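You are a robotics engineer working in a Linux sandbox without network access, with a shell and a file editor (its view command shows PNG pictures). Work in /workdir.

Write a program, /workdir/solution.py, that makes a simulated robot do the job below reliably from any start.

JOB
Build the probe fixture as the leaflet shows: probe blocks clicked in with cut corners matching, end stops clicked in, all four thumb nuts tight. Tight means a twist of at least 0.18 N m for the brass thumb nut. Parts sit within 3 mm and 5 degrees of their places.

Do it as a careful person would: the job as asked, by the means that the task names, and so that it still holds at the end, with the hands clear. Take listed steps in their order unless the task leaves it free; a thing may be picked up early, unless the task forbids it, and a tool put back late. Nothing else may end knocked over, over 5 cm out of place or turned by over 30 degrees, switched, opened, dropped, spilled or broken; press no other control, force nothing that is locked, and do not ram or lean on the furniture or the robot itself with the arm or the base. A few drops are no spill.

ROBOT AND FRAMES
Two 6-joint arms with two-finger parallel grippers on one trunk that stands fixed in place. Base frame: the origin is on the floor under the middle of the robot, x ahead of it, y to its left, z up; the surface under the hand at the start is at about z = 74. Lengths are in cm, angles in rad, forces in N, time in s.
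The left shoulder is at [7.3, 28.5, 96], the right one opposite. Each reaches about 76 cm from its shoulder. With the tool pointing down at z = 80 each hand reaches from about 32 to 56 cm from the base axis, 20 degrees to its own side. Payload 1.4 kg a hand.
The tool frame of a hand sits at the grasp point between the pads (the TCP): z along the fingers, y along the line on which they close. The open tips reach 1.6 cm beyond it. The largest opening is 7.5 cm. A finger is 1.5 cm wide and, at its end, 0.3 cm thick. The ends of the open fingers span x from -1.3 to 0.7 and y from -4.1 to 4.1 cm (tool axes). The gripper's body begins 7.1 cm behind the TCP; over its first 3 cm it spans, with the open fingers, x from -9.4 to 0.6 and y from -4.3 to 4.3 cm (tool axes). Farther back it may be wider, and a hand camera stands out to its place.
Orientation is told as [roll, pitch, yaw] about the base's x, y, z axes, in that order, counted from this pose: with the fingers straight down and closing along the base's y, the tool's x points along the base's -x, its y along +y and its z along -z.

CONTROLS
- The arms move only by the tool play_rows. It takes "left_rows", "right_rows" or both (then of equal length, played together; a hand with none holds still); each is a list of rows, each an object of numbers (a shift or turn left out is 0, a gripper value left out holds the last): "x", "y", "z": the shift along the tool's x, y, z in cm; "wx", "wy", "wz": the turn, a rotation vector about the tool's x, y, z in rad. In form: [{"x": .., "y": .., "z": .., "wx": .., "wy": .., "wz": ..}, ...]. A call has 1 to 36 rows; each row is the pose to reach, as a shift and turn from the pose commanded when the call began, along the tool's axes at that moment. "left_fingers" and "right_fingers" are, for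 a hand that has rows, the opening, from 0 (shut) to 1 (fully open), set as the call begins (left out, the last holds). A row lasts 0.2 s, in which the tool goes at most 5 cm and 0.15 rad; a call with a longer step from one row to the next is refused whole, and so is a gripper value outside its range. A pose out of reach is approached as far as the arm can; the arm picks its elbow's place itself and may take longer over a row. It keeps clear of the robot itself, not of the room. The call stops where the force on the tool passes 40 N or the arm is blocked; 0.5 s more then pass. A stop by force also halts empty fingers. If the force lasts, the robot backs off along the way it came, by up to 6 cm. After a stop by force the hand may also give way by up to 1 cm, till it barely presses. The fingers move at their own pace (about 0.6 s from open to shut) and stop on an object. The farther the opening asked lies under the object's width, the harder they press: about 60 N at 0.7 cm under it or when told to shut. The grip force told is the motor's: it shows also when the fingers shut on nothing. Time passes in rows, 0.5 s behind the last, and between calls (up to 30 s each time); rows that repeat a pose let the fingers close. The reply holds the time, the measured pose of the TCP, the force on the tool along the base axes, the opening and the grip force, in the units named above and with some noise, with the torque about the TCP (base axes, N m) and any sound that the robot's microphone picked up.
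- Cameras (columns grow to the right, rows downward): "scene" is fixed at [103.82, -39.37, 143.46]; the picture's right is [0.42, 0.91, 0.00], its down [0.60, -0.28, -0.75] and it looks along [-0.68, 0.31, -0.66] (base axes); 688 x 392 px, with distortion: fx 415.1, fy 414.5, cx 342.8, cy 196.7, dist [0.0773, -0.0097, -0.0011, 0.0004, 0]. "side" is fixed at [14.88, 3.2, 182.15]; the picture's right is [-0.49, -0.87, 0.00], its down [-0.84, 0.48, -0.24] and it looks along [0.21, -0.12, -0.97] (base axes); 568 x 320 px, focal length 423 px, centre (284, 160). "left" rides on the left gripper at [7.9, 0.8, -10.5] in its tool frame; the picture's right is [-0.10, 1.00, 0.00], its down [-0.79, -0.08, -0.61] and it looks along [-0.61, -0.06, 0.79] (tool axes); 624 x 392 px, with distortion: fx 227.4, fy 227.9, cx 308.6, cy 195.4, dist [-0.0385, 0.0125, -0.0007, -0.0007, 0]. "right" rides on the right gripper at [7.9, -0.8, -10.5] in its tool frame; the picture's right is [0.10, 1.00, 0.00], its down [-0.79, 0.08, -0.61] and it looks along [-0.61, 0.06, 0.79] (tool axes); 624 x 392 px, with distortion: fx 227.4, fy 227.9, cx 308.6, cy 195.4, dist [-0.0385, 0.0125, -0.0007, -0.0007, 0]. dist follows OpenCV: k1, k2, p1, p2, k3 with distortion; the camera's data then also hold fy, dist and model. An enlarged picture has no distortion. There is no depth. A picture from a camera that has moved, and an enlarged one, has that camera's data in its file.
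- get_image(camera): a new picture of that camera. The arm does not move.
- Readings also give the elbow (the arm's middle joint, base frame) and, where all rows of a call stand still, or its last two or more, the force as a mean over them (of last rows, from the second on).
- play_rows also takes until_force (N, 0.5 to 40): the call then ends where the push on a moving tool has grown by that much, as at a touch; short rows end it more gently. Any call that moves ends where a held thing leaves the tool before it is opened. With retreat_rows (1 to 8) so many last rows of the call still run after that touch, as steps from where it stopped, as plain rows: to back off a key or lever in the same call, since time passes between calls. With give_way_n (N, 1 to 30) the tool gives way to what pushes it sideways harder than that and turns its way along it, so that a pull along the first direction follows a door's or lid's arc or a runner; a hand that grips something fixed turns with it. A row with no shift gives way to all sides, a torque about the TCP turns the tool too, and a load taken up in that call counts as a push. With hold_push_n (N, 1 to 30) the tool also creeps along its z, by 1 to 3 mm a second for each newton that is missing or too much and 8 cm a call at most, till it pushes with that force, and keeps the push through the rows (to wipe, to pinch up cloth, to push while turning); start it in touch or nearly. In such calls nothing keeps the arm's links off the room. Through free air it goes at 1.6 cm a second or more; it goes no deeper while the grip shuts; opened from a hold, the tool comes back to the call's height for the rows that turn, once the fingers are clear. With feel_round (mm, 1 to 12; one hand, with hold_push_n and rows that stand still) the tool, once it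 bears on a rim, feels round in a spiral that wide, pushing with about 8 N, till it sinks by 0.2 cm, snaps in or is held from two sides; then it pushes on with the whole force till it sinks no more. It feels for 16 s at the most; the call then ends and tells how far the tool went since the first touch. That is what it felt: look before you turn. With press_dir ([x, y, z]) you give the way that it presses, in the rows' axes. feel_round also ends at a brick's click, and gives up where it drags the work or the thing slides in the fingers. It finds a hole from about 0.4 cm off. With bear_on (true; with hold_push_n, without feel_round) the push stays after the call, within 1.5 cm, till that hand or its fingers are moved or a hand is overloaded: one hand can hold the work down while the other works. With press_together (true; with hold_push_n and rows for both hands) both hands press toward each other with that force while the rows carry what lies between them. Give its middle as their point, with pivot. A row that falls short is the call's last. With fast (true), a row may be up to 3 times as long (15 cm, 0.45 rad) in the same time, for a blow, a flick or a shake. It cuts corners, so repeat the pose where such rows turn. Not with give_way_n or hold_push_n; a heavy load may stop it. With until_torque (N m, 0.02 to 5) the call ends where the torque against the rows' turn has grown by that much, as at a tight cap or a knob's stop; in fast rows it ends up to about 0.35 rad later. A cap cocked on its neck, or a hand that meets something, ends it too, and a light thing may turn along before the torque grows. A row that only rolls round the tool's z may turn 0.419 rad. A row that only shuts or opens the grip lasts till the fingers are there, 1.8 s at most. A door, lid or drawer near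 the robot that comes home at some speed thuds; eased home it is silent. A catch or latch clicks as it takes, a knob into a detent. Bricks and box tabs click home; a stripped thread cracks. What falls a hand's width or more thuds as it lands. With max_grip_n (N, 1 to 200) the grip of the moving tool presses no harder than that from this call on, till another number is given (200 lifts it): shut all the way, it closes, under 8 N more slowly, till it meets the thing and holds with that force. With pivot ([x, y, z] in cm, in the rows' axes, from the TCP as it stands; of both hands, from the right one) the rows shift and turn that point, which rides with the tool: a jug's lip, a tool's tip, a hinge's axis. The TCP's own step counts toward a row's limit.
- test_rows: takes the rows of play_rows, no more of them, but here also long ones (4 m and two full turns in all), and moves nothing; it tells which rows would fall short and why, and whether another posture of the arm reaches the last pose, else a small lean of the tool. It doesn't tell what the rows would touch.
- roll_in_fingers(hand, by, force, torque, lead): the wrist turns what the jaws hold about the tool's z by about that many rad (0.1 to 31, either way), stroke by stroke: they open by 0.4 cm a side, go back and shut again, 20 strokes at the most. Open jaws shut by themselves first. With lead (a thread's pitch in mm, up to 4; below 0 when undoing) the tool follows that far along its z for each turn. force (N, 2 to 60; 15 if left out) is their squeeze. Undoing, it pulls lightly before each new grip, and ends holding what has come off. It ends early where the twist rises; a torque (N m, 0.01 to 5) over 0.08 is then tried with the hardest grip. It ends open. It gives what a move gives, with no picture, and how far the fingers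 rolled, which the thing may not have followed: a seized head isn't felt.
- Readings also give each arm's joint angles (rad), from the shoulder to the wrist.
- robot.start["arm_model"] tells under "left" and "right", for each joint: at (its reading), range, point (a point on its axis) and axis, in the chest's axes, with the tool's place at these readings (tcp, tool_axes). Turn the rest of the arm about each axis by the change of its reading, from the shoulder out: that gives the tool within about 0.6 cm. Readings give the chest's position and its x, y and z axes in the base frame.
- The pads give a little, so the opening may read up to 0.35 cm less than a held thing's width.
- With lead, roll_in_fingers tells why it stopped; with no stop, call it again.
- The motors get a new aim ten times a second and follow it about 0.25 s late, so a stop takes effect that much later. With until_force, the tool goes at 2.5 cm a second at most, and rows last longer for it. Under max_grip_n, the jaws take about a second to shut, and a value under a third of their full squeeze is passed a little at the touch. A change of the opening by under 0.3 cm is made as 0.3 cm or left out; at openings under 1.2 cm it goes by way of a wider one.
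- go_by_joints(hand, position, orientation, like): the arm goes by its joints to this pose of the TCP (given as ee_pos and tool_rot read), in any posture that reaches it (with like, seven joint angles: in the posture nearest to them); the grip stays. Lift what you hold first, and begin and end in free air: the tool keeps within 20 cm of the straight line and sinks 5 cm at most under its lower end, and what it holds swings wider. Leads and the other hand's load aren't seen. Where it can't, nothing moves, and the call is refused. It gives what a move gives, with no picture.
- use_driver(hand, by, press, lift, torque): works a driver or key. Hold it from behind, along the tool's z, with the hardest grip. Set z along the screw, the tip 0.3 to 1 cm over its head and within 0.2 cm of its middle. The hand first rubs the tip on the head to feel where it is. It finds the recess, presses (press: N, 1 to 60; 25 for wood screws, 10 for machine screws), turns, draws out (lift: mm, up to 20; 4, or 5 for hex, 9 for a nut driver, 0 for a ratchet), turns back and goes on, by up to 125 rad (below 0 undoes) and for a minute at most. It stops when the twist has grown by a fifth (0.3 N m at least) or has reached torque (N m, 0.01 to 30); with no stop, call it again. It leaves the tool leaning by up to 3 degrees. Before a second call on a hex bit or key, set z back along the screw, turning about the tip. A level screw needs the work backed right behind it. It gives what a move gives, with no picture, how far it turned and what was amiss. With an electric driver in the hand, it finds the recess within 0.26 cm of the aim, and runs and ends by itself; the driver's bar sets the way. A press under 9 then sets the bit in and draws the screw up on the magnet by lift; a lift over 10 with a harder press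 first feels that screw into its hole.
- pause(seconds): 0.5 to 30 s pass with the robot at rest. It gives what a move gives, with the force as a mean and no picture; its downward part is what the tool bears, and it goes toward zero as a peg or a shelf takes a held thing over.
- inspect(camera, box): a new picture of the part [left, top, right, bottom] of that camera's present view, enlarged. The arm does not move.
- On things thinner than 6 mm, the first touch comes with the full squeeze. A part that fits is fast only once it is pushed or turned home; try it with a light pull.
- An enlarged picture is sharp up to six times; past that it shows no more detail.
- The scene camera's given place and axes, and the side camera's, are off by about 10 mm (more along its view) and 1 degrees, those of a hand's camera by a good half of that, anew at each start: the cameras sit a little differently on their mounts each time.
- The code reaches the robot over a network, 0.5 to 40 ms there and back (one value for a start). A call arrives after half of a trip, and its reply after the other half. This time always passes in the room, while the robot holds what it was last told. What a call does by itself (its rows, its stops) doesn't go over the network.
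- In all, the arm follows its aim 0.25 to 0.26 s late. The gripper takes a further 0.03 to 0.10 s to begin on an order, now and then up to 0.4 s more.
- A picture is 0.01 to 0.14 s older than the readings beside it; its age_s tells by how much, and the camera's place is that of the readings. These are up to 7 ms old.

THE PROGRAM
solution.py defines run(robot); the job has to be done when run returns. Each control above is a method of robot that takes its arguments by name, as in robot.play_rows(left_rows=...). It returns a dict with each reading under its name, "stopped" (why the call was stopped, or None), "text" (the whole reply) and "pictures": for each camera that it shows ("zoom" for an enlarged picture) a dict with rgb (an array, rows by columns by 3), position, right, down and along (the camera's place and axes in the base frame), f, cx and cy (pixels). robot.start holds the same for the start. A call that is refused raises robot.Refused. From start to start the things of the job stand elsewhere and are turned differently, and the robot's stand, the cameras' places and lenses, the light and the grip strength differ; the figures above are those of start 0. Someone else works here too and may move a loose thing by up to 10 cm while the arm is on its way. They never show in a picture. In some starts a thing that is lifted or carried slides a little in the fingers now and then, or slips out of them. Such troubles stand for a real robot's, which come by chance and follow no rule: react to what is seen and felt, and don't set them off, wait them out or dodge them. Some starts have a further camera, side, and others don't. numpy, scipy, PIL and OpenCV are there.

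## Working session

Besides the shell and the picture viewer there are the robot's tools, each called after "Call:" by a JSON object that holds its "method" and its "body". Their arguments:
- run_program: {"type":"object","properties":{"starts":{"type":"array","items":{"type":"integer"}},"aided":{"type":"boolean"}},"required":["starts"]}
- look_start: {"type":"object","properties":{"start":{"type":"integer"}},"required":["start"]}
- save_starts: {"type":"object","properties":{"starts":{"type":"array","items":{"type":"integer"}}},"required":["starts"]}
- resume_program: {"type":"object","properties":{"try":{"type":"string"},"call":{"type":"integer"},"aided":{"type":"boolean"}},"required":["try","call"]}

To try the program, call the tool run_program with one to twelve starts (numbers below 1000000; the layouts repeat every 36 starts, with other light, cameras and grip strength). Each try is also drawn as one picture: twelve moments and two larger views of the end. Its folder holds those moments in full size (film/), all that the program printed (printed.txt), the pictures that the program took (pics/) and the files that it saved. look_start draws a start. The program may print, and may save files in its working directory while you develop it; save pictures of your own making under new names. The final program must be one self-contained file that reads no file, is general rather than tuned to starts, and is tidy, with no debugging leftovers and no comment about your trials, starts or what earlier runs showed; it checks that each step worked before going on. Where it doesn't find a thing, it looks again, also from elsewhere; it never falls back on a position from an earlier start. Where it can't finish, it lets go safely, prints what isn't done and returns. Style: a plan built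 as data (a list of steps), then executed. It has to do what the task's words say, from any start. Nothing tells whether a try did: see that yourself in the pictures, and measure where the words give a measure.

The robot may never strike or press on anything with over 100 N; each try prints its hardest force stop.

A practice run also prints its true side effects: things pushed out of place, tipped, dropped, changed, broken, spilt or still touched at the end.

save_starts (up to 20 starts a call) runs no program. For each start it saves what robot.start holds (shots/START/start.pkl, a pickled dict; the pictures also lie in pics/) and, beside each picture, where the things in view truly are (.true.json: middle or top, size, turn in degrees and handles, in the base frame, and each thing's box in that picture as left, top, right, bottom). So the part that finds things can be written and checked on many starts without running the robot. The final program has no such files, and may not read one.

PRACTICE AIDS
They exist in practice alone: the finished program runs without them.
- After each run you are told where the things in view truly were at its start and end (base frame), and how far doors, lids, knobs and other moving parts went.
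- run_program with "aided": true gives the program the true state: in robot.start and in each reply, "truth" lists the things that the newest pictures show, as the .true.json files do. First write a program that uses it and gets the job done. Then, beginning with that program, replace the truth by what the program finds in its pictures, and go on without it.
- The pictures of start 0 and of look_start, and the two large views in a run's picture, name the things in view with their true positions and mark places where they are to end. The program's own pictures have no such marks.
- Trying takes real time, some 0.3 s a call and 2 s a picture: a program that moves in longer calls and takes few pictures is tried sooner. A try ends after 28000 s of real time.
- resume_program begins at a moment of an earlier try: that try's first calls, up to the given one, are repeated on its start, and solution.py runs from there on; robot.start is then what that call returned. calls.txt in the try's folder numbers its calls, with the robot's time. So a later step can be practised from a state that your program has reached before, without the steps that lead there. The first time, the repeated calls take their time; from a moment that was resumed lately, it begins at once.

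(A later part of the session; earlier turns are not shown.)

Call:
{"method": "run_program", "body": {"starts": [75,76,77,79,81,84,85,88,93,97,104,107]}}

```text
start 75: the program ran to its end; ended at 2398 s after 1465 calls; force stops 0; side effects: none; picture: runs/037_start75/film.png
truly, at the start (base frame, cm): white floating plate middle [41.0, 41.5, 75.3], turned 84.0 degrees; steel spring middle [59.2, -21.2, 75.3], turned 49.0 degrees; steel spring middle [51.4, -11.5, 74.7], turned -97.0 degrees; steel spring middle [27.6, 17.6, 75.3], turned -67.0 degrees; steel spring middle [51.8, 16.0, 75.3], turned -49.0 degrees; red probe block middle [46.6, -16.6, 76.3], turned -92.0 degrees; yellow probe block middle [51.6, -2.7, 75.5], turned -66.0 degrees; blue probe block middle [46.7, -11.1, 76.3], turned -92.0 degrees; green probe block middle [39.5, -29.4, 75.5], turned -113.0 degrees; brass thumb nut middle [23.8, 1.1, 75.0], turned 167.0 degrees; orange end stop middle [41.1, -5.4, 75.8], turned -92.0 degrees; brass thumb nut middle [35.7, -12.1, 75.8], turned 29.0 degrees; orange end stop middle [40.9, -10.9, 75.8], turned -92.0 degrees; brass thumb nut middle [30.4, -16.1, 75.7], turned -92.0 degrees; orange end stop middle [40.8, -16.4, 75.8], turned -92.0 degrees; brass thumb nut middle [23.2, -29.0, 75.0], turned -111.0 degrees
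truly, at the end (base frame, cm): white floating plate middle [40.0, 13.0, 79.7], turned 90.0 degrees; steel spring middle [34.3, 3.7, 77.1], turned 46.0 degrees; steel spring middle [45.8, 3.8, 77.1], turned 17.0 degrees; steel spring middle [34.1, 22.2, 77.1], turned -57.0 degrees; steel spring middle [45.8, 22.1, 77.1], turned -59.0 degrees; red probe block middle [43.3, 15.0, 77.4], turned -90.0 degrees; yellow probe block middle [43.3, 11.1, 77.4], turned -90.0 degrees; blue probe block middle [36.7, 14.9, 77.4], turned -90.0 degrees; green probe block middle [36.7, 11.0, 77.4], turned -90.0 degrees; brass thumb nut middle [45.8, 22.2, 80.0], turned 25.0 degrees; orange end stop middle [43.3, 7.7, 80.1], turned -90.0 degrees; brass thumb nut middle [45.8, 3.8, 80.0], turned -105.0 degrees; orange end stop middle [36.7, 7.7, 80.1], turned -90.0 degrees; brass thumb nut middle [34.2, 22.2, 80.0], turned -7.0 degrees; orange end stop middle [36.7, 18.3, 80.1], turned -90.0 degrees; brass thumb nut middle [34.2, 3.8, 80.0], turned 118.0 degrees
The probe fixture is built.

start 76: the program ran to its end; ended at 2778 s after 1837 calls; force stops 0; side effects: none; picture: runs/037_start76/film.png
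truly, at the start (base frame, cm): white floating plate middle [47.0, 28.4, 75.3], turned 156.0 degrees; steel spring middle [34.8, -19.9, 75.3], turned -86.0 degrees; steel spring middle [47.2, -41.8, 75.3], turned 65.0 degrees; steel spring middle [61.2, -37.3, 74.7], turned 2.0 degrees; steel spring middle [65.7, -8.2, 75.3], turned -170.0 degrees; red probe block middle [61.0, -27.3, 76.3], turned -90.0 degrees; yellow probe block middle [36.5, -2.9, 75.5], turned 103.0 degrees; blue probe block middle [61.0, -21.8, 76.3], turned -90.0 degrees; green probe block middle [58.6, -41.5, 75.5], turned 0.0 degrees; brass thumb nut middle [42.1, -10.1, 75.0], turned -65.0 degrees; orange end stop middle [55.2, -16.3, 75.8], turned -90.0 degrees; brass thumb nut middle [44.8, -21.7, 75.7], turned -90.0 degrees; orange end stop middle [55.2, -21.8, 75.8], turned -90.0 degrees; brass thumb nut middle [44.8, -27.2, 75.7], turned -90.0 degrees; orange end stop middle [55.2, -27.3, 75.8], turned -90.0 degrees; brass thumb nut middle [74.0, -34.6, 75.0], turned 44.0 degrees
truly, at the end (base frame, cm): white floating plate middle [55.0, 3.0, 79.7], turned 90.0 degrees; steel spring middle [49.0, -6.2, 77.1], turned -35.0 degrees; steel spring middle [49.2, 12.2, 77.1], turned 37.0 degrees; steel spring middle [60.8, 12.1, 77.1], turned -14.0 degrees; steel spring middle [60.7, -6.3, 77.1], turned -144.0 degrees; red probe block middle [58.3, 4.9, 77.4], turned -90.0 degrees; yellow probe block middle [58.3, 1.0, 77.4], turned -90.0 degrees; blue probe block middle [51.7, 4.9, 77.4], turned -90.0 degrees; green probe block middle [51.7, 1.0, 77.4], turned -90.0 degrees; brass thumb nut middle [49.2, 12.2, 80.0], turned 55.0 degrees; orange end stop middle [51.7, 8.3, 80.1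], turned -90.0 degrees; brass thumb nut middle [49.1, -6.2, 80.0], turned 55.0 degrees; orange end stop middle [58.2, -2.3, 80.1], turned -91.0 degrees; brass thumb nut middle [60.8, 12.2, 80.0], turned 91.0 degrees; orange end stop middle [51.6, -2.3, 80.1], turned -90.0 degrees; brass thumb nut middle [60.7, -6.2, 80.0], turned 77.0 degrees
The probe fixture is built.

start 77: the program ran to its end; ended at 2666 s after 1810 calls; force stops 0; side effects: none; picture: runs/037_start77/film.png
truly, at the start (base frame, cm): white floating plate middle [43.8, 22.9, 75.3], turned -62.0 degrees; steel spring middle [40.3, -38.9, 76.0], turned 39.0 degrees; steel spring middle [65.6, -31.0, 75.3], turned 73.0 degrees; steel spring middle [39.8, -54.1, 75.3], turned -175.0 degrees; steel spring middle [28.5, -27.6, 75.3], turned 177.0 degrees; red probe block middle [51.0, -37.2, 76.3], turned -90.0 degrees; yellow probe block middle [26.6, -5.1, 75.5], turned -130.0 degrees; blue probe block middle [51.0, -31.7, 76.3], turned -90.0 degrees; green probe block middle [68.2, -39.9, 75.5], turned -179.0 degrees; brass thumb nut middle [33.0, -12.3, 75.0], turned 72.0 degrees; orange end stop middle [45.2, -26.2, 75.8], turned -90.0 degrees; brass thumb nut middle [34.8, -31.7, 75.7], turned -90.0 degrees; orange end stop middle [45.2, -31.7, 75.8], turned -90.0 degrees; brass thumb nut middle [34.8, -37.2, 75.7], turned -90.0 degrees; orange end stop middle [44.8, -39.6, 75.3], turned 128.0 degrees; brass thumb nut middle [40.6, -48.6, 75.0], turned 152.0 degrees
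truly, at the end (base frame, cm): white floating plate middle [45.0, -7.0, 79.7], turned -90.0 degrees; steel spring middle [50.8, -16.1, 77.1], turned 70.0 degrees; steel spring middle [39.3, -16.1, 77.1], turned -175.0 degrees; steel spring middle [50.7, 2.2, 77.1], turned -63.0 degrees; red probe block middle [48.3, -5.0, 77.4], turned -90.0 degrees; yellow probe block middle [48.3, -8.9, 77.4], turned -90.0 degrees; blue probe block middle [41.7, -5.0, 77.4], turned -90.0 degrees; green probe block middle [41.7, -8.9, 77.4], turned -90.0 degrees; brass thumb nut middle [50.8, 2.2, 80.0], turned 156.0 degrees; orange end stop middle [41.8, -12.3, 80.7], turned -89.0 degrees; brass thumb nut middle [50.8, -16.2, 80.0], turned 58.0 degrees; orange end stop middle [45.2, -31.7, 75.8], turned -90.0 degrees; brass thumb nut middle [39.2, 2.2, 80.0], turned 31.0 degrees; orange end stop middle [44.8, -39.6, 75.3], turned 128.0 degrees; brass thumb nut middle [39.2, -16.2, 80.0], turned -112.0 degrees; orange end stop middle [45.2, -42.7, 75.8], turned -90.0 degrees
Gave up: the end stop didn't click in. Not done: click in end stop 1; click in end stop 2; click in end stop 3; click in end stop 4.

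start 79: the program ran to its end; ended at 2560 s after 1647 calls; force stops 0; side effects: none; picture: runs/037_start79/film.png
truly, at the start (base frame, cm): white floating plate middle [50.8, 29.1, 75.3], turned -51.0 degrees; steel spring middle [42.1, -21.5, 74.7], turned 172.0 degrees; steel spring middle [24.4, -37.9, 75.3], turned 139.0 degrees; steel spring middle [27.1, -33.9, 75.3], turned 155.0 degrees; steel spring middle [60.4, -32.4, 75.3], turned -35.0 degrees; red probe block middle [55.6, -38.2, 75.9], turned -20.0 degrees; yellow probe block middle [52.9, -21.7, 75.9], turned -113.0 degrees; blue probe block middle [51.0, -31.8, 76.3], turned -90.0 degrees; green probe block middle [70.2, -41.3, 75.5], turned -127.0 degrees; brass thumb nut middle [27.0, -19.3, 75.0], turned -142.0 degrees; orange end stop middle [45.0, -24.2, 75.3], turned -173.0 degrees; brass thumb nut middle [34.8, -31.8, 75.7], turned -90.0 degrees; orange end stop middle [45.2, -31.8, 75.8], turned -90.0 degrees; brass thumb nut middle [40.2, -39.2, 75.7], turned -138.0 degrees; orange end stop middle [45.2, -37.3, 75.8], turned -90.0 degrees; brass thumb nut middle [26.2, -45.3, 75.0], turned -66.0 degrees
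truly, at the end (base frame, cm): white floating plate middle [45.0, -7.0, 79.7], turned -90.0 degrees; steel spring middle [39.2, -16.2, 77.1], turned -58.0 degrees; steel spring middle [39.2, 2.1, 77.1], turned 170.0 degrees; steel spring middle [50.8, -16.2, 77.1], turned -142.0 degrees; steel spring middle [50.7, 2.2, 77.1], turned -15.0 degrees; red probe block middle [48.3, -5.0, 77.4], turned -90.0 degrees; yellow probe block middle [48.3, -8.9, 77.4], turned -90.0 degrees; blue probe block middle [41.7, -5.0, 77.4], turned -89.0 degrees; green probe block middle [41.7, -8.9, 77.4], turned -90.0 degrees; brass thumb nut middle [39.1, 2.2, 80.0], turned -7.0 degrees; orange end stop middle [41.8, -12.3, 80.1], turned -90.0 degrees; brass thumb nut middle [39.2, -16.2, 80.0], turned -3.0 degrees; orange end stop middle [41.7, -1.7, 80.1], turned 90.0 degrees; brass thumb nut middle [50.7, 2.3, 80.0], turned -22.0 degrees; orange end stop middle [48.4, -12.3, 80.1], turned -90.0 degrees; brass thumb nut middle [50.8, -16.1, 80.0], turned -7.0 degrees
The probe fixture is built.

start 81: the program ran to its end; ended at 2661 s after 1770 calls; force stops 0; side effects: none; picture: runs/037_start81/film.png
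truly, at the start (base frame, cm): white floating plate middle [54.7, 27.9, 75.3], turned 6.0 degrees; steel spring middle [68.7, -54.0, 75.3], turned 55.0 degrees; steel spring middle [49.4, -51.5, 75.3], turned 133.0 degrees; steel spring middle [37.8, -8.5, 75.3], turned 79.0 degrees; steel spring middle [76.5, -32.2, 75.3], turned 32.0 degrees; red probe block middle [56.5, -36.9, 76.3], turned -89.0 degrees; yellow probe block middle [47.7, -20.2, 75.3], turned 176.0 degrees; blue probe block middle [56.4, -31.4, 76.3], turned -89.0 degrees; green probe block middle [38.1, -54.0, 75.5], turned 165.0 degrees; brass thumb nut middle [41.8, -16.9, 75.0], turned -57.0 degrees; orange end stop middle [50.5, -26.0, 75.8], turned -89.0 degrees; brass thumb nut middle [46.4, -32.8, 75.7], turned 136.0 degrees; orange end stop middle [50.6, -31.5, 75.8], turned -89.0 degrees; brass thumb nut middle [40.3, -37.1, 75.7], turned -89.0 degrees; orange end stop middle [50.7, -37.0, 75.8], turned -89.0 degrees; brass thumb nut middle [67.8, -47.0, 75.0], turned 73.0 degrees
truly, at the end (base frame, cm): white floating plate middle [55.0, -7.1, 79.7], turned 89.0 degrees; steel spring middle [49.3, -16.3, 77.1], turned 145.0 degrees; steel spring middle [49.3, 2.1, 77.1], turned -124.0 degrees; steel spring middle [60.7, -16.4, 77.1], turned 124.0 degrees; steel spring middle [60.9, 2.1, 77.1], turned 31.0 degrees; red probe block middle [58.4, -5.2, 77.4], turned -90.0 degrees; yellow probe block middle [58.3, -9.1, 77.4], turned -91.0 degrees; blue probe block middle [51.8, -5.1, 77.4], turned -90.0 degrees; green probe block middle [51.7, -9.0, 77.4], turned -91.0 degrees; brass thumb nut middle [60.8, -16.3, 80.0], turned 11.0 degrees; orange end stop middle [58.4, -1.8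, 80.1], turned -91.0 degrees; brass thumb nut middle [60.9, 2.1, 80.0], turned -33.0 degrees; orange end stop middle [58.3, -12.4, 80.1], turned -91.0 degrees; brass thumb nut middle [49.3, 2.1, 80.0], turned -105.0 degrees; orange end stop middle [51.8, -1.8, 80.1], turned -91.0 degrees; brass thumb nut middle [49.2, -16.3, 80.0], turned -112.0 degrees
The probe fixture is built.

start 84: the program ran to its end; ended at 1342 s after 1071 calls; force stops 0; side effects: none; picture: runs/037_start84/film.png
truly, at the start (base frame, cm): white floating plate middle [47.0, 27.4, 75.3], turned -154.0 degrees; steel spring middle [71.3, -29.7, 75.3], turned 36.0 degrees; steel spring middle [37.3, -25.1, 75.3], turned 128.0 degrees; steel spring middle [38.2, -32.5, 75.3], turned 110.0 degrees; steel spring middle [68.9, -34.4, 75.3], turned 14.0 degrees; red probe block middle [61.0, -32.3, 76.3], turned -90.0 degrees; yellow probe block middle [40.6, -4.7, 75.5], turned -137.0 degrees; blue probe block middle [61.0, -26.8, 76.3], turned -90.0 degrees; green probe block middle [70.7, -41.1, 75.5], turned -175.0 degrees; brass thumb nut middle [56.1, -16.9, 75.0], turned 131.0 degrees; orange end stop middle [55.2, -21.3, 75.8], turned -90.0 degrees; brass thumb nut middle [44.8, -26.8, 75.7], turned -90.0 degrees; orange end stop middle [55.2, -26.8, 75.8], turned -90.0 degrees; brass thumb nut middle [44.8, -32.3, 75.7], turned -90.0 degrees; orange end stop middle [55.2, -32.3, 75.8], turned -90.0 degrees; brass thumb nut middle [54.6, -44.9, 75.0], turned 108.0 degrees
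truly, at the end (base frame, cm): white floating plate middle [47.0, 27.4, 75.3], turned -154.0 degrees; steel spring middle [71.3, -29.7, 75.3], turned 36.0 degrees; steel spring middle [37.3, -25.1, 75.3], turned 128.0 degrees; steel spring middle [38.2, -32.5, 75.3], turned 110.0 degrees; steel spring middle [68.9, -34.4, 75.3], turned 14.0 degrees; red probe block middle [61.0, -32.2, 76.3], turned -90.0 degrees; yellow probe block middle [35.7, -18.6, 75.5], turned -90.0 degrees; blue probe block middle [51.2, 0.7, 77.4], turned -89.0 degrees; green probe block middle [51.3, -3.2, 77.4], turned -89.0 degrees; brass thumb nut middle [56.1, -16.9, 75.0], turned 131.0 degrees; orange end stop middle [55.2, -21.2, 75.8], turned -90.0 degrees; brass thumb nut middle [44.8, -26.7, 75.7], turned -90.0 degrees; orange end stop middle [55.2, -26.7, 75.8], turned -90.0 degrees; brass thumb nut middle [44.8, -32.2, 75.7], turned -90.0 degrees; orange end stop middle [55.2, -32.2, 75.8], turned -90.0 degrees; brass thumb nut middle [50.7, -49.7, 75.0], turned 109.0 degrees
Gave up: the yellow probe block doesn't go into its socket. Not done: click in the yellow probe block; click in the red probe block; put a spring on the far left post; put a spring on the far right post; put a spring on the near left post; put a spring on the near right post; lay the floating plate on the springs; tighten a thumb nut on the far left post; tighten a thumb nut on the far right post; tighten a thumb nut on the near left post; tighten a thumb nut on the near right post; click in end stop 1; click in end stop 2; click in end stop 3; click in end stop 4.

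start 85: the program ran to its end; ended at 1711 s after 1260 calls; force stops 0; side effects: none; picture: runs/037_start85/film.png
truly, at the start (base frame, cm): white floating plate middle [49.7, 34.3, 75.3], turned -77.0 degrees; steel spring middle [74.9, -41.6, 75.3], turned -13.0 degrees; steel spring middle [74.6, -29.9, 75.3], turned -134.0 degrees; steel spring middle [44.1, -20.3, 76.0], turned -145.0 degrees; steel spring middle [72.7, -36.5, 75.3], turned -164.0 degrees; red probe block middle [61.0, -32.3, 76.3], turned -90.0 degrees; yellow probe block middle [65.0, -18.7, 76.0], turned 146.0 degrees; blue probe block middle [64.0, -26.6, 76.2], turned 69.0 degrees; green probe block middle [43.8, -43.4, 75.5], turned -52.0 degrees; brass thumb nut middle [36.0, -23.1, 75.0], turned -150.0 degrees; orange end stop middle [55.2, -21.3, 75.8], turned -90.0 degrees; brass thumb nut middle [47.1, -26.1, 75.7], turned -168.0 degrees; orange end stop middle [55.2, -26.8, 75.8], turned -90.0 degrees; brass thumb nut middle [49.8, -32.2, 75.7], turned 96.0 degrees; orange end stop middle [55.2, -32.3, 75.8], turned -90.0 degrees; brass thumb nut middle [36.0, -34.0, 75.0], turned -108.0 degrees
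truly, at the end (base frame, cm): white floating plate middle [49.7, 34.3, 75.3], turned -77.0 degrees; steel spring middle [49.2, 7.2, 77.1], turned -179.0 degrees; steel spring middle [76.5, -29.7, 74.7], turned -84.0 degrees; steel spring middle [60.8, 7.2, 77.1], turned -76.0 degrees; steel spring middle [60.8, -11.1, 77.1], turned -174.0 degrees; red probe block middle [58.3, 0.0, 77.4], turned -90.0 degrees; yellow probe block middle [58.3, -4.0, 77.5], turned -90.0 degrees; blue probe block middle [51.7, 0.0, 77.4], turned -90.0 degrees; green probe block middle [51.7, -3.9, 77.4], turned -90.0 degrees; brass thumb nut middle [36.0, -23.1, 75.0], turned -150.0 degrees; orange end stop middle [55.2, -21.2, 75.8], turned -90.0 degrees; brass thumb nut middle [47.1, -26.1, 75.7], turned -168.0 degrees; orange end stop middle [55.2, -26.7, 75.8], turned -90.0 degrees; brass thumb nut middle [49.8, -32.2, 75.7], turned 96.0 degrees; orange end stop middle [55.2, -32.2, 75.8], turned -90.0 degrees; brass thumb nut middle [36.0, -34.0, 75.0], turned -108.0 degrees
Gave up: no way was found to take the spring to its place. Not done: put a spring on the near right post; lay the floating plate on the springs; tighten a thumb nut on the far left post; tighten a thumb nut on the far right post; tighten a thumb nut on the near left post; tighten a thumb nut on the near right post; click in end stop 1; click in end stop 2; click in end stop 3; click in end stop 4.

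start 88: the program ran to its end; ended at 2801 s after 1724 calls; force stops 0; side effects: none; picture: runs/037_start88/film.png
truly, at the start (base frame, cm): white floating plate middle [51.3, 45.2, 75.3], turned 36.0 degrees; steel spring middle [46.9, -3.3, 76.0], turned -58.0 degrees; steel spring middle [35.4, 0.5, 75.3], turned 58.0 degrees; steel spring middle [69.8, -17.0, 75.3], turned -113.0 degrees; steel spring middle [32.4, -13.6, 75.3], turned 21.0 degrees; red probe block middle [56.0, -17.3, 76.3], turned -90.0 degrees; yellow probe block middle [32.1, 11.5, 75.5], turned 56.0 degrees; blue probe block middle [56.0, -11.8, 76.3], turned -90.0 degrees; green probe block middle [44.1, -25.5, 76.2], turned -93.0 degrees; brass thumb nut middle [56.6, -1.3, 75.3], turned -9.0 degrees; orange end stop middle [51.1, -1.4, 74.6], turned 66.0 degrees; brass thumb nut middle [39.8, -11.8, 75.7], turned -90.0 degrees; orange end stop middle [50.2, -11.8, 75.8], turned -90.0 degrees; brass thumb nut middle [42.0, -18.0, 75.7], turned -146.0 degrees; orange end stop middle [50.2, -17.3, 75.8], turned -90.0 degrees; brass thumb nut middle [46.2, -36.5, 75.0], turned -83.0 degrees
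truly, at the end (base frame, cm): white floating plate middle [50.0, 13.0, 79.7], turned -91.0 degrees; steel spring middle [56.0, 22.0, 77.1], turned -14.0 degrees; steel spring middle [55.6, 3.6, 77.1], turned -3.0 degrees; steel spring middle [44.3, 22.2, 77.1], turned 22.0 degrees; red probe block middle [53.3, 14.9, 77.4], turned -90.0 degrees; yellow probe block middle [53.3, 11.0, 77.4], turned -91.0 degrees; blue probe block middle [46.7, 14.9, 77.4], turned -91.0 degrees; green probe block middle [46.7, 11.0, 77.4], turned -91.0 degrees; brass thumb nut middle [55.7, 3.7, 80.0], turned 9.0 degrees; orange end stop middle [46.6, 7.7, 80.1], turned 89.0 degrees; brass thumb nut middle [44.3, 22.2, 80.0], turned -35.0 degrees; orange end stop middle [46.8, 18.3, 80.1], turned -91.0 degrees; brass thumb nut middle [44.1, 3.8, 80.0], turned 18.0 degrees; orange end stop middle [53.4, 18.2, 80.1], turned -91.0 degrees; brass thumb nut middle [55.9, 22.1, 80.0], turned -1.0 degrees; orange end stop middle [53.2, 7.6, 80.1], turned 90.0 degrees
The probe fixture is built.

start 93: the program ran to its end; ended at 2159 s after 1326 calls; force stops 0; side effects: none; picture: runs/037_start93/film.png
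truly, at the start (base frame, cm): white floating plate middle [37.6, 28.2, 75.3], turned 6.0 degrees; steel spring middle [62.2, -31.2, 75.3], turned -172.0 degrees; steel spring middle [55.8, -30.3, 75.3], turned -112.0 degrees; steel spring middle [26.2, -8.8, 75.3], turned -50.0 degrees; steel spring middle [27.8, -47.1, 75.3], turned -31.0 degrees; red probe block middle [46.0, -32.2, 76.3], turned -90.0 degrees; yellow probe block middle [23.2, 0.0, 75.5], turned -102.0 degrees; blue probe block middle [46.0, -26.7, 76.3], turned -90.0 degrees; green probe block middle [33.3, -47.2, 75.5], turned -35.0 degrees; brass thumb nut middle [27.1, -14.7, 75.0], turned -72.0 degrees; orange end stop middle [40.2, -21.2, 75.8], turned -90.0 degrees; brass thumb nut middle [32.5, -25.9, 75.7], turned 122.0 degrees; orange end stop middle [40.2, -26.7, 75.8], turned -90.0 degrees; brass thumb nut middle [29.8, -32.2, 75.7], turned -90.0 degrees; orange end stop middle [40.2, -32.2, 75.8], turned -90.0 degrees; brass thumb nut middle [41.3, -50.0, 75.0], turned 70.0 degrees
truly, at the end (base frame, cm): white floating plate middle [40.0, -2.0, 79.7], turned -90.0 degrees; steel spring middle [34.3, -11.2, 77.1], turned -107.0 degrees; steel spring middle [34.2, 7.3, 77.1], turned -98.0 degrees; steel spring middle [45.8, -11.1, 77.1], turned -24.0 degrees; steel spring middle [45.8, 7.3, 77.1], turned 113.0 degrees; red probe block middle [43.3, 0.0, 77.4], turned -90.0 degrees; yellow probe block middle [43.3, -3.9, 77.4], turned -90.0 degrees; blue probe block middle [36.7, 0.0, 77.4], turned -90.0 degrees; green probe block middle [36.7, -3.9, 77.4], turned -90.0 degrees; brass thumb nut middle [34.2, -11.2, 80.0], turned 141.0 degrees; orange end stop middle [36.8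, -7.3, 80.1], turned 90.0 degrees; brass thumb nut middle [45.8, 7.2, 80.0], turned -22.0 degrees; orange end stop middle [36.7, 3.3, 80.1], turned 90.0 degrees; brass thumb nut middle [45.8, -11.2, 80.0], turned 88.0 degrees; orange end stop middle [43.4, -7.3, 80.1], turned 90.0 degrees; brass thumb nut middle [34.2, 7.2, 80.0], turned -75.0 degrees
The probe fixture is built.

start 97: the program ran to its end; ended at 2644 s after 1695 calls; force stops 0; side effects: none; picture: runs/037_start97/film.png
truly, at the start (base frame, cm): white floating plate middle [54.8, 41.6, 75.3], turned -71.0 degrees; steel spring middle [65.7, -18.3, 74.7], turned 90.0 degrees; steel spring middle [67.1, -13.9, 75.3], turned 136.0 degrees; steel spring middle [39.9, -11.1, 75.3], turned 79.0 degrees; steel spring middle [58.0, -35.8, 75.3], turned -74.0 degrees; red probe block middle [61.0, -22.3, 76.3], turned -90.0 degrees; yellow probe block middle [42.2, 19.4, 75.5], turned 164.0 degrees; blue probe block middle [61.0, -16.8, 76.3], turned -90.0 degrees; green probe block middle [71.7, -33.7, 75.5], turned -66.0 degrees; brass thumb nut middle [39.0, -3.3, 75.0], turned 173.0 degrees; orange end stop middle [55.2, -11.3, 75.8], turned -90.0 degrees; brass thumb nut middle [44.8, -16.8, 75.7], turned -90.0 degrees; orange end stop middle [55.2, -16.8, 75.8], turned -90.0 degrees; brass thumb nut middle [44.8, -22.3, 75.7], turned -90.0 degrees; orange end stop middle [55.2, -22.3, 75.8], turned -90.0 degrees; brass thumb nut middle [36.1, -31.2, 75.0], turned 156.0 degrees
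truly, at the end (base frame, cm): white floating plate middle [55.0, 7.9, 79.7], turned -90.0 degrees; steel spring middle [60.8, -1.3, 77.1], turned -48.0 degrees; steel spring middle [49.2, 17.1, 77.1], turned 134.0 degrees; steel spring middle [49.3, -1.2, 77.1], turned -30.0 degrees; red probe block middle [58.3, 9.9, 77.4], turned -90.0 degrees; yellow probe block middle [58.3, 6.0, 77.4], turned -90.0 degrees; blue probe block middle [51.7, 9.9, 77.4], turned -90.0 degrees; green probe block middle [51.7, 6.0, 77.4], turned -90.0 degrees; brass thumb nut middle [60.8, 17.2, 80.0], turned -4.0 degrees; orange end stop middle [58.3, 13.3, 80.1], turned -89.0 degrees; brass thumb nut middle [49.2, 17.2, 80.0], turned 99.0 degrees; orange end stop middle [58.3, 2.7, 80.1], turned -90.0 degrees; brass thumb nut middle [60.8, -1.2, 80.0], turned -60.0 degrees; orange end stop middle [51.7, 13.2, 80.1], turned -89.0 degrees; brass thumb nut middle [49.2, -1.2, 80.0], turned -113.0 degrees; orange end stop middle [51.7, 2.6, 80.1], turned -90.0 degrees
The probe fixture is built.

start 104: the program ran to its end; ended at 3099 s after 2110 calls; force stops 0; side effects: none; picture: runs/037_start104/film.png
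truly, at the start (base frame, cm): white floating plate middle [54.2, 41.0, 75.3], turned -117.0 degrees; steel spring middle [65.7, -23.1, 76.0], turned -72.0 degrees; steel spring middle [49.1, 18.4, 75.3], turned 159.0 degrees; steel spring middle [46.9, 6.0, 75.3], turned -98.0 degrees; steel spring middle [50.2, -12.2, 76.0], turned 32.0 degrees; red probe block middle [63.1, -16.5, 76.3], turned -87.0 degrees; yellow probe block middle [44.5, 12.3, 75.5], turned -151.0 degrees; blue probe block middle [62.9, -11.0, 76.3], turned -87.0 degrees; green probe block middle [51.1, -33.5, 75.5], turned 168.0 degrees; brass thumb nut middle [41.0, 6.3, 75.0], turned -77.0 degrees; orange end stop middle [56.8, -5.8, 75.8], turned -87.0 degrees; brass thumb nut middle [46.7, -11.9, 75.7], turned -87.0 degrees; orange end stop middle [57.1, -11.3, 75.8], turned -87.0 degrees; brass thumb nut middle [47.0, -17.4, 75.7], turned -87.0 degrees; orange end stop middle [57.4, -16.8, 75.8], turned -87.0 degrees; brass thumb nut middle [48.7, -25.7, 75.7], turned 172.0 degrees
truly, at the end (base frame, cm): white floating plate middle [59.9, 12.9, 79.7], turned -90.0 degrees; steel spring middle [54.1, 3.8, 77.1], turned -80.0 degrees; steel spring middle [65.7, 22.0, 77.1], turned 70.0 degrees; steel spring middle [65.6, 3.8, 77.1], turned -39.0 degrees; steel spring middle [54.1, 22.2, 77.1], turned 101.0 degrees; red probe block middle [63.2, 14.9, 77.4], turned -90.0 degrees; yellow probe block middle [63.2, 11.0, 77.4], turned -90.0 degrees; blue probe block middle [56.6, 14.9, 77.4], turned -90.0 degrees; green probe block middle [56.6, 11.0, 77.4], turned -90.0 degrees; brass thumb nut middle [65.7, 3.7, 80.0], turned -15.0 degrees; orange end stop middle [63.2, 18.2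, 80.1], turned -90.0 degrees; brass thumb nut middle [65.8, 22.1, 80.0], turned 173.0 degrees; orange end stop middle [63.1, 7.6, 80.2], turned -91.0 degrees; brass thumb nut middle [54.2, 22.2, 80.0], turned 167.0 degrees; orange end stop middle [56.6, 18.2, 80.1], turned -90.0 degrees; brass thumb nut middle [54.1, 3.8, 80.0], turned -137.0 degrees
The probe fixture is built.

start 107: the program ran to its end; ended at 2987 s after 1860 calls; force stops 0; side effects: none; picture: runs/037_start107/film.png
truly, at the start (base frame, cm): white floating plate middle [40.1, 36.2, 75.3], turned 10.0 degrees; steel spring middle [68.2, -21.3, 75.3], turned 82.0 degrees; steel spring middle [29.5, -24.1, 75.3], turned -18.0 degrees; steel spring middle [33.6, -11.5, 75.3], turned 130.0 degrees; steel spring middle [24.1, -17.8, 75.3], turned 109.0 degrees; red probe block middle [51.3, -28.7, 76.3], turned -90.0 degrees; yellow probe block middle [32.6, 12.2, 75.5], turned -87.0 degrees; blue probe block middle [51.3, -23.2, 76.3], turned -90.0 degrees; green probe block middle [26.6, -29.5, 75.5], turned -116.0 degrees; brass thumb nut middle [27.0, -0.6, 75.0], turned 167.0 degrees; orange end stop middle [45.5, -17.7, 75.8], turned -90.0 degrees; brass thumb nut middle [35.1, -23.2, 75.7], turned -90.0 degrees; orange end stop middle [45.5, -23.2, 75.8], turned -90.0 degrees; brass thumb nut middle [35.1, -28.7, 75.7], turned -90.0 degrees; orange end stop middle [45.5, -28.7, 75.8], turned -90.0 degrees; brass thumb nut middle [47.0, -43.9, 75.0], turned 161.0 degrees
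truly, at the end (base frame, cm): white floating plate middle [45.1, 3.1, 79.7], turned -90.0 degrees; steel spring middle [50.9, -6.2, 77.1], turned 130.0 degrees; steel spring middle [39.3, -6.1, 77.1], turned -32.0 degrees; steel spring middle [50.9, 12.3, 77.1], turned 162.0 degrees; steel spring middle [39.3, 12.2, 77.1], turned 82.0 degrees; red probe block middle [48.4, 5.0, 77.4], turned -90.0 degrees; yellow probe block middle [48.4, 1.1, 77.4], turned -90.0 degrees; blue probe block middle [41.8, 5.0, 77.4], turned -90.0 degrees; green probe block middle [41.8, 1.1, 77.4], turned -90.0 degrees; brass thumb nut middle [39.3, 12.2, 80.0], turned 42.0 degrees; orange end stop middle [48.4, 8.4, 80.1], turned 91.0 degrees; brass thumb nut middle [50.9, -6.2, 80.0], turned 129.0 degrees; orange end stop middle [41.9, -2.2, 80.1], turned -90.0 degrees; brass thumb nut middle [50.9, 12.2, 80.0], turned 103.0 degrees; orange end stop middle [41.8, 8.4, 80.1], turned -90.0 degrees; brass thumb nut middle [39.3, -6.2, 80.0], turned -14.0 degrees
The probe fixture is built.
```

```bash
cd /workdir; cp -r src old/src_037; for d in runs/037_start*; do echo "== $d $(grep CPU $d/log.txt | tail -1)"; grep -E "TROUBLE|RESYNC|Traceback" $d/log.txt | cut -c1-170; done; cat lg
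```

```text
== runs/037_start104 [2106 3092s] CPU 187 wall 8363 MB 330
[102 151s] TROUBLE click in the green probe block - the green probe block is not where it was
[330 440s] RESYNC [-0.29 -0.37  0.57  0.01 -0.01  0.  ]
[683 884s] RESYNC [-1.27 -0.23 -0.53  0.01 -0.04 -0.01]
[716 925s] RESYNC [-0.64 -0.09 -0.42  0.01 -0.02 -0.01]
[751 968s] TROUBLE tighten a thumb nut on the far left post - the nut is not on its post
[770 997s] TROUBLE tighten a thumb nut on the far left post - the fingers didn't close on the thumb nut properly
[1035 1448s] TROUBLE tighten a thumb nut on the far right post - the thumb nut is not where it was
[1084 1518s] TROUBLE tighten a thumb nut on the far right post - the way is out of reach
[1879 2808s] TROUBLE click in end stop 2 - the end stop didn't click in
== runs/037_start107 [1856 2980s] CPU 200 wall 8437 MB 317
[560 749s] RESYNC [-0.19  0.21 -0.73 -0.02 -0.    0.01]
[1148 1927s] TROUBLE tighten a thumb nut on the near right post - the nut doesn't catch on its thread
[1490 2509s] TROUBLE click in end stop 1 - the end stop didn't click in
[1566 2603s] TROUBLE click in end stop 1 - the way is out of reach
[1803 2908s] TROUBLE click in end stop 4 - the end stop doesn't sit in the fingers as it should
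== runs/037_start75 [1461 2391s] CPU 216 wall 6714 MB 328
[244 340s] RESYNC [-0.84 -0.13 -0.5   0.01 -0.02 -0.01]
[420 591s] TROUBLE put a spring on the far right post - the spring doesn't sit in its place
[434 628s] TROUBLE put a spring on the far right post - the spring doesn't lie as it did
[1134 1869s] TROUBLE tighten a thumb nut on the near right post - the thumb nut is not where it was
== runs/037_start76 [1833 2767s] CPU 177 wall 7446 MB 334
[749 1002s] TROUBLE put a spring on the near left post - the spring doesn't go over the posts
[780 1063s] RESYNC [-0.68  0.13 -0.55 -0.   -0.02  0.  ]
[926 1236s] RESYNC [-1.25  0.32 -0.6  -0.01 -0.03  0.03]
== runs/037_start77 [1175 1903s] CPU 139 wall 5848 MB 337
[600 777s] RESYNC [-0.89  0.27 -0.55 -0.02 -0.02  0.01]
[1220 1966s] TROUBLE click in end stop 1 - the end stop has been moved
[1317 2080s] TROUBLE click in end stop 1 - the end stop didn't click in
[1415 2195s] TROUBLE click in end stop 1 - the end stop didn't click in
[1514 2312s] TROUBLE click in end stop 1 - the end stop didn't click in
[1611 2425s] TROUBLE click in end stop 1 - the end stop didn't click in
[1709 2542s] TROUBLE click in end stop 1 - the end stop didn't click in
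[1806 2658s] TROUBLE click in end stop 1 - the end stop didn't click in
== runs/037_start79 [1643 2553s] CPU 205 wall 7060 MB 360
[335 446s] TROUBLE put a spring on the far left post - the spring is not where it was
[353 476s] TROUBLE put a spring on the far left post - the spring doesn't lie as it did
[735 953s] RESYNC [-1.02  0.4  -0.94 -0.03 -0.02  0.01]
== runs/037_start81 [1766 2652s] CPU 240 wall 7052 MB 368
[108 185s] RESYNC [ 0.05  0.53  0.5  -0.01 -0.    0.  ]
[870 1153s] RESYNC [-2.04 -0.74 -0.8   0.02 -0.05 -0.03]
[1136 1597s] RESYNC [-0.48 -0.36 -0.61  0.01 -0.01  0.  ]
== runs/037_start84 [390 512s] CPU 100 wall 1049 MB 376
[480 619s] TROUBLE click in the yellow probe block - the yellow probe block didn't click in
[574 737s] TROUBLE click in the yellow probe block - the yellow probe block didn't click in
[670 854s] TROUBLE click in the yellow probe block - the yellow probe block didn't click in
[762 967s] TROUBLE click in the yellow probe block - the yellow probe block didn't click in
[855 1082s] TROUBLE click in the yellow probe block - the yellow probe block didn't click in
[877 1117s] TROUBLE click in the yellow probe block - the fingers didn't get down round the yellow probe block
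[900 1151s] RESYNC [-0.76  0.1  -0.14 -0.   -0.01  0.01]
[1060 1322s] TROUBLE click in the yellow probe block - the yellow probe block doesn't go into its socket
[1063 1329s] RESYNC [ 1.15 -0.64  0.08  0.01  0.02 -0.02]
== runs/037_start85 [1234 1636s] CPU 148 wall 3673 MB 323
[432 564s] TROUBLE click in the yellow probe block - the yellow probe block didn't click in
[523 686s] TROUBLE click in the yellow probe block - the yellow probe block didn't click in
[615 806s] TROUBLE click in the yellow probe block - the yellow probe block didn't click in
[708 920s] TROUBLE click in the yellow probe block - the yellow probe block didn't click in
[801 1039s] TROUBLE click in the yellow probe block - the yellow probe block didn't click in
[894 1164s] TROUBLE click in the yellow probe block - the yellow probe block didn't click in
[920 1207s] RESYNC [-0.59 -0.11 -0.36  0.01 -0.01 -0.  ]
[1098 1445s] TROUBLE put a spring on the far right post - the fingers didn't close on the spring properly
[1244 1648s] TROUBLE put a spring on the near right post - no way was found to take the spring to its place
[1246 1656s] TROUBLE put a spring on the near right post - no way was found to take the spring to its place
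[1248 1664s] TROUBLE put a spring on the near right post - no way was found to take the spring to its place
[1250 1673s] TROUBLE put a spring on the near right post - no way was found to take the spring to its place
[1252 1681s] TROUBLE put a spring on the near right post - no way was found to take the spring to its place
[1254 1690s] TROUBLE put a spring on the near right post - no way was found to take the spring to its place
[1256 1698s] TROUBLE put a spring on the near right post - no way was found to take the spring to its place
== runs/037_start88 [1720 2795s] CPU 265 wall 7399 MB 336
[551 775s] TROUBLE put a spring on the near right post - the spring doesn't lie as it did
[629 892s] RESYNC [-0.24  0.27 -1.   -0.02 -0.    0.01]
[1446 2415s] TROUBLE click in end stop 2 - the end stop doesn't lie as it did
== runs/037_start93 [1322 2152s] CPU 158 wall 6357 MB 316
== runs/037_start97 [1691 2636s] CPU 155 wall 7114 MB 323
[90 140s] RESYNC [ 0.24  0.42  0.74 -0.01  0.    0.01]
[178 259s] TROUBLE click in the blue probe block - the blue probe block doesn't sit in the fingers as it should
[715 990s] RESYNC [ 0.79 -0.08 -0.59  0.01  0.03  0.01]
[1334 2087s] RESYNC [-0.01 -0.72 -0.59  0.02 -0.   -0.  ]
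#!/bin/bash
# lg run_start from to [exclude]
awk -v a=${2:-0} -v b=${3:-99999} '{n=$1; gsub(/\[/,"",n); if (n+0>=a && n+0<=b) print}' runs/$1/log.txt | grep -vE "${4:-marks|SNAP|CPU|lifted|heat|fingers (left|right)}" | sed -E 's/ +/ /g; s/\[ /\[/g; s/ \]/\]/g; s/ probe block//; s/^\[([0-9]+) [0-9]+s\]/\1/' | cut -c1-${W:-150}
```

```bash
cd /workdir && ./lg 037_start84 390 575 "marks|SNAP|CPU|lifted|heat|fingers (left|right)|sight|locate" | head -90
```

```text
390 see blue [0.33 -0. 1.05 -0.18 -0.84 -0.23] m 0.78 n 93 fill 0.77
390 DONE click in the blue
398 identify yellow 2 [-14.41 -2.76 1.44] up [-0.02 0.01 1.] yaw -47 m 0.83 fill 0.98 score 16.6 gap 0.09
402 key yellow [0.78 -0.53 0.33] 0.85
402 keyed yellow -47 [-0.02 0.01 1.]
402 pick yellow right cost 2.7 open 5.2 lean 29 rest None 
406 see yellow [-0.31 1.34 0.26 -0.21 -0.69 -0.32] m 0.82 n 120 fill 0.99
410 down [0.02 0.94 0.61]
411 gripped 3.31 3.4 [0.1 0.02 -0.56]
413 see yellow [-1.21 0.07 0.48 -0.14 -0.7 0.05] m 0.57 n 58 fill 0.98
413 goal 2.3 [0.24 0.24 0.24] lean 30 slack 0.30
417 displacement [0 0] 0.81
422 displacement [0 0] 0.69
423 above [-0.22 0.17 -0.09] [-0.44 0.74 11.26]
425 touched [0. 0.] [-1.42 0.38 2.05]
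426 press 7 [2.54 -1.83 4.72] [0.1 -0.8 6.2]
427 press 12 [2.33 -1.71 4.51] [-2.4 -1.9 10.1]
428 press 17 [2.17 -1.71 4.37] [0.5 0.2 16.3]
429 stopped stopped in row 3 (right hand): the arm was blocked; the commanded pose is now the measured one []
434 pull 0.82
437 pick yellow right cost 15.1 open 5.2 lean 30 rest None 
441 see yellow [-1.28 0.19 1.01 0.01 -0.26 -0.03] m 0.95 n 114 fill 0.97
446 down [-0.5 0.36 -0.36]
447 gripped 3.3 3.4 [-0.27 0.53 -0.77]
448 press 7 [2.51 -1.9 4.6] [-1.8 -1.9 6.]
449 press 12 [2.42 -1.95 4.46] [0. 0. 11.]
450 press 17 [2.19 -1.94 4.29] [1.2 0.4 16.5]
451 stopped stopped in row 3 (right hand): the arm was blocked; the commanded pose is now the measured one []
456 pull 0.58
459 pick yellow right cost 15.1 open 5.2 lean 30 rest None 
463 see yellow [-1.2 0.18 0.98 0.01 -0.23 -0.03] m 0.94 n 113 fill 0.97
467 down [-0.03 -1.05 -0.52]
468 gripped 3.31 3.4 [-0.3 -0.59 -2.01]
469 press 7 [2.45 -1.92 4.48] [0.3 0.8 6.7]
470 press 12 [2.3 -1.76 4.38] [4.9 2.8 12.]
471 press 17 [2.05 -1.87 4.14] [-1.3 -0.4 17.]
472 stopped stopped in row 3 (right hand): the arm was blocked; the commanded pose is now the measured one []
477 pull 0.68
480 TROUBLE click in the yellow - the yellow probe block didn't click in
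490 identify yellow 2 [3.22 -1.96 3.45] up [-0. 0. 1.] yaw 0 m 0.87 fill 0.98 score 16.0 gap 0.33
490 pick yellow left cost 6.2 open 5.2 lean 37 rest None 
496 see yellow [1.29 -0.02 2.39 -0.08 -0.68 0.36] m 0.94 n 113 fill 0.94
502 down [-1.14 0.93 -2.06]
503 gripped 3.32 3.4 [-1.01 0.09 -1.85]
505 see yellow [-1.17 0.02 -0.37 0.06 -0.42 -0.03] m 0.56 n 55 fill 0.83
505 goal 4.7 [0.01 0.01 0.01] lean 38 slack 0.28
509 displacement [0 0] 0.9
514 displacement [0 0] 0.81
515 above [0.25 0.3 -0.26] [-0.69 -0.81 10.92]
517 touched [0. 0.] [0.1 0.48 0.05]
518 press 7 [2.55 -2.02 4.18] [2.3 -2.1 7.]
519 press 12 [2.38 -2.08 3.9] [1.4 -0.9 10.8]
520 stopped stopped in row 4 (left hand): the arm was blocked; the commanded pose is now the measured one []
525 pull 0.89
528 pick yellow right cost 15.0 open 5.2 lean 30 rest None 
534 see yellow [-0.92 -0. 0.77 0.09 -0.27 0.53] m 0.93 n 111 fill 0.97
538 down [0.65 0.3 1.51]
539 gripped 3.3 3.4 [1.57 -1.92 -0.65]
540 press 7 [2.68 -2.17 4.5] [-7.2 -3.3 5.8]
541 press 12 [2.53 -2.05 4.4] [0. 0. 11.]
542 press 17 [2.28 -2.03 4.21] [1.2 0.7 16.4]
543 stopped stopped in row 3 (right hand): the arm was blocked; the commanded pose is now the measured one []
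548 pull 0.62
551 pick yellow right cost 15.1 open 5.2 lean 30 rest None 
555 see yellow [-1.35 0.14 0.97 -0.02 -0.16 -0.52] m 0.95 n 114 fill 0.96
561 down [-0.43 -0.93 -1.57]
562 gripped 3.31 3.4 [-0.53 -0.72 -3.03]
563 press 7 [2.44 -2.01 4.32] [-5.3 -3.5 6.1]
564 press 12 [2.29 -1.94 4.21] [0.1 1.4 12.5]
565 press 17 [2.04 -1.92 4.01] [-4.5 -1.7 16.7]
566 stopped stopped in row 3 (right hand): the arm was blocked; the commanded pose is now the measured one []
571 pull 0.76
574 TROUBLE click in the yellow - the yellow probe block didn't click in
```

```bash
cd /workdir && ./lg 037_start77 1220 1320 "marks|SNAP|CPU|lifted|heat|fingers (left|right)|sight|locate" | head -70
```

```text
1220 see end stop [1.45 15.05 0.33 -0.04 0.1 -0.58] m 0.42 n 34 fill 0.83
1220 TROUBLE click in end stop 1 - the end stop has been moved
1230 identify end stop 2 [-3.15 -3.08 5.82] up [-0. -0. 1.] yaw 180 m 0.82 fill 0.93 score 9.6 gap -0.29
1230 pick end stop right cost 1.1 open 3.1 lean 0 rest None 
1234 see end stop [-0.95 -0.05 -0.4 -0.04 -0. -0.11] m 0.78 n 56 fill 0.96
1238 down [0.65 0.96 0.26]
1239 gripped 1.2 1.3 [0.04 0.98 -0.44]
1241 see end stop [0.19 -0.09 1.49 0. -0.84 0.01] m 0.80 n 28 fill 0.96
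1241 goal 0.0 [0.4 0.4 0.4] lean 0 slack 0.58
1245 displacement [0 0] 0.78
1250 displacement [0 0] 0.89
1252 above [0.07 -0.25 0.05] [-0.41 -0.16 10.63]
1254 touched [0. 0.] [-0.48 -0.84 1.93]
1255 press 7 [-3.35 -5.28 8.23] [-1.2 0.4 7.4]
1256 press 12 [-3.33 -5.33 8.18] [1.4 1.6 13.8]
1257 press 17 [-3.32 -5.36 8.12] [3.5 1.9 17.5]
1258 press 21 [-3.33 -5.35 8.08] [2.1 0.7 20.5]
1259 press 25 [-3.36 -5.32 8.02] [-0.7 0.5 23.8]
1260 press 29 [-3.52 -5.27 7.92] [0.3 0.5 28.8]
1261 press 32 [-3.67 -5.35 7.54] [-0.2 -1.3 31.2]
1262 press 35 [-3.7 -5.38 7.38] [1. 0.1 32.6]
1266 pull 0.77
1269 pick end stop right cost 8.7 open 3.9 lean 7 rest None 
1273 see end stop [1.26 0.92 0.12 0.31 0.13 -0.68] m 0.91 n 60 fill 0.97
1277 down [-1.17 0.19 -0.01]
1278 gripped 2.02 2.1 [-1.2 -0.74 -1.13]
1279 press 7 [-3.31 -5.37 7.84] [0. -0.7 5.5]
1280 press 12 [-3.36 -5.28 7.74] [0.1 0.3 10.6]
1281 press 17 [-3.4 -5.3 7.68] [-3.2 -1.8 15.]
1282 press 21 [-3.43 -5.3 7.63] [-0.7 0.5 20.8]
1283 press 25 [-3.48 -5.31 7.54] [-0.3 -0.5 23.1]
1284 press 29 [-3.66 -5.42 7.31] [-0.6 -0.7 28.5]
1285 press 32 [-3.76 -5.47 7.] [-0.1 0. 29.5]
1286 press 35 [-3.75 -5.56 6.95] [-0.7 -2.5 33.6]
1290 pull 0.84
1293 pick end stop right cost 8.7 open 3.9 lean 7 rest None 
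1297 see end stop [-1. 1.65 -0.27 0.29 0.04 -0.72] m 0.89 n 58 fill 0.96
1301 down [0.08 0.07 0.08]
1302 gripped 2.0 2.1 [-1.06 -0.05 -1.12]
1303 press 7 [-3.48 -5.18 7.8] [-1.4 -1.7 4.9]
1304 press 12 [-3.55 -5.14 7.73] [-0.2 -1. 10.9]
1305 press 17 [-3.57 -5.16 7.66] [-0.3 -0.2 15.9]
1306 press 21 [-3.59 -5.16 7.61] [0.3 -0.5 20.9]
1307 press 25 [-3.58 -5.22 7.57] [-1.4 -0.8 23.2]
1308 press 29 [-3.79 -5.27 7.41] [0.4 0.1 27.]
1309 press 32 [-3.95 -5.33 7.02] [0.2 -0.7 29.4]
1310 press 35 [-3.96 -5.32 6.97] [0.4 -0.7 35.]
1314 pull 0.8
1317 TROUBLE click in end stop 1 - the end stop didn't click in
```

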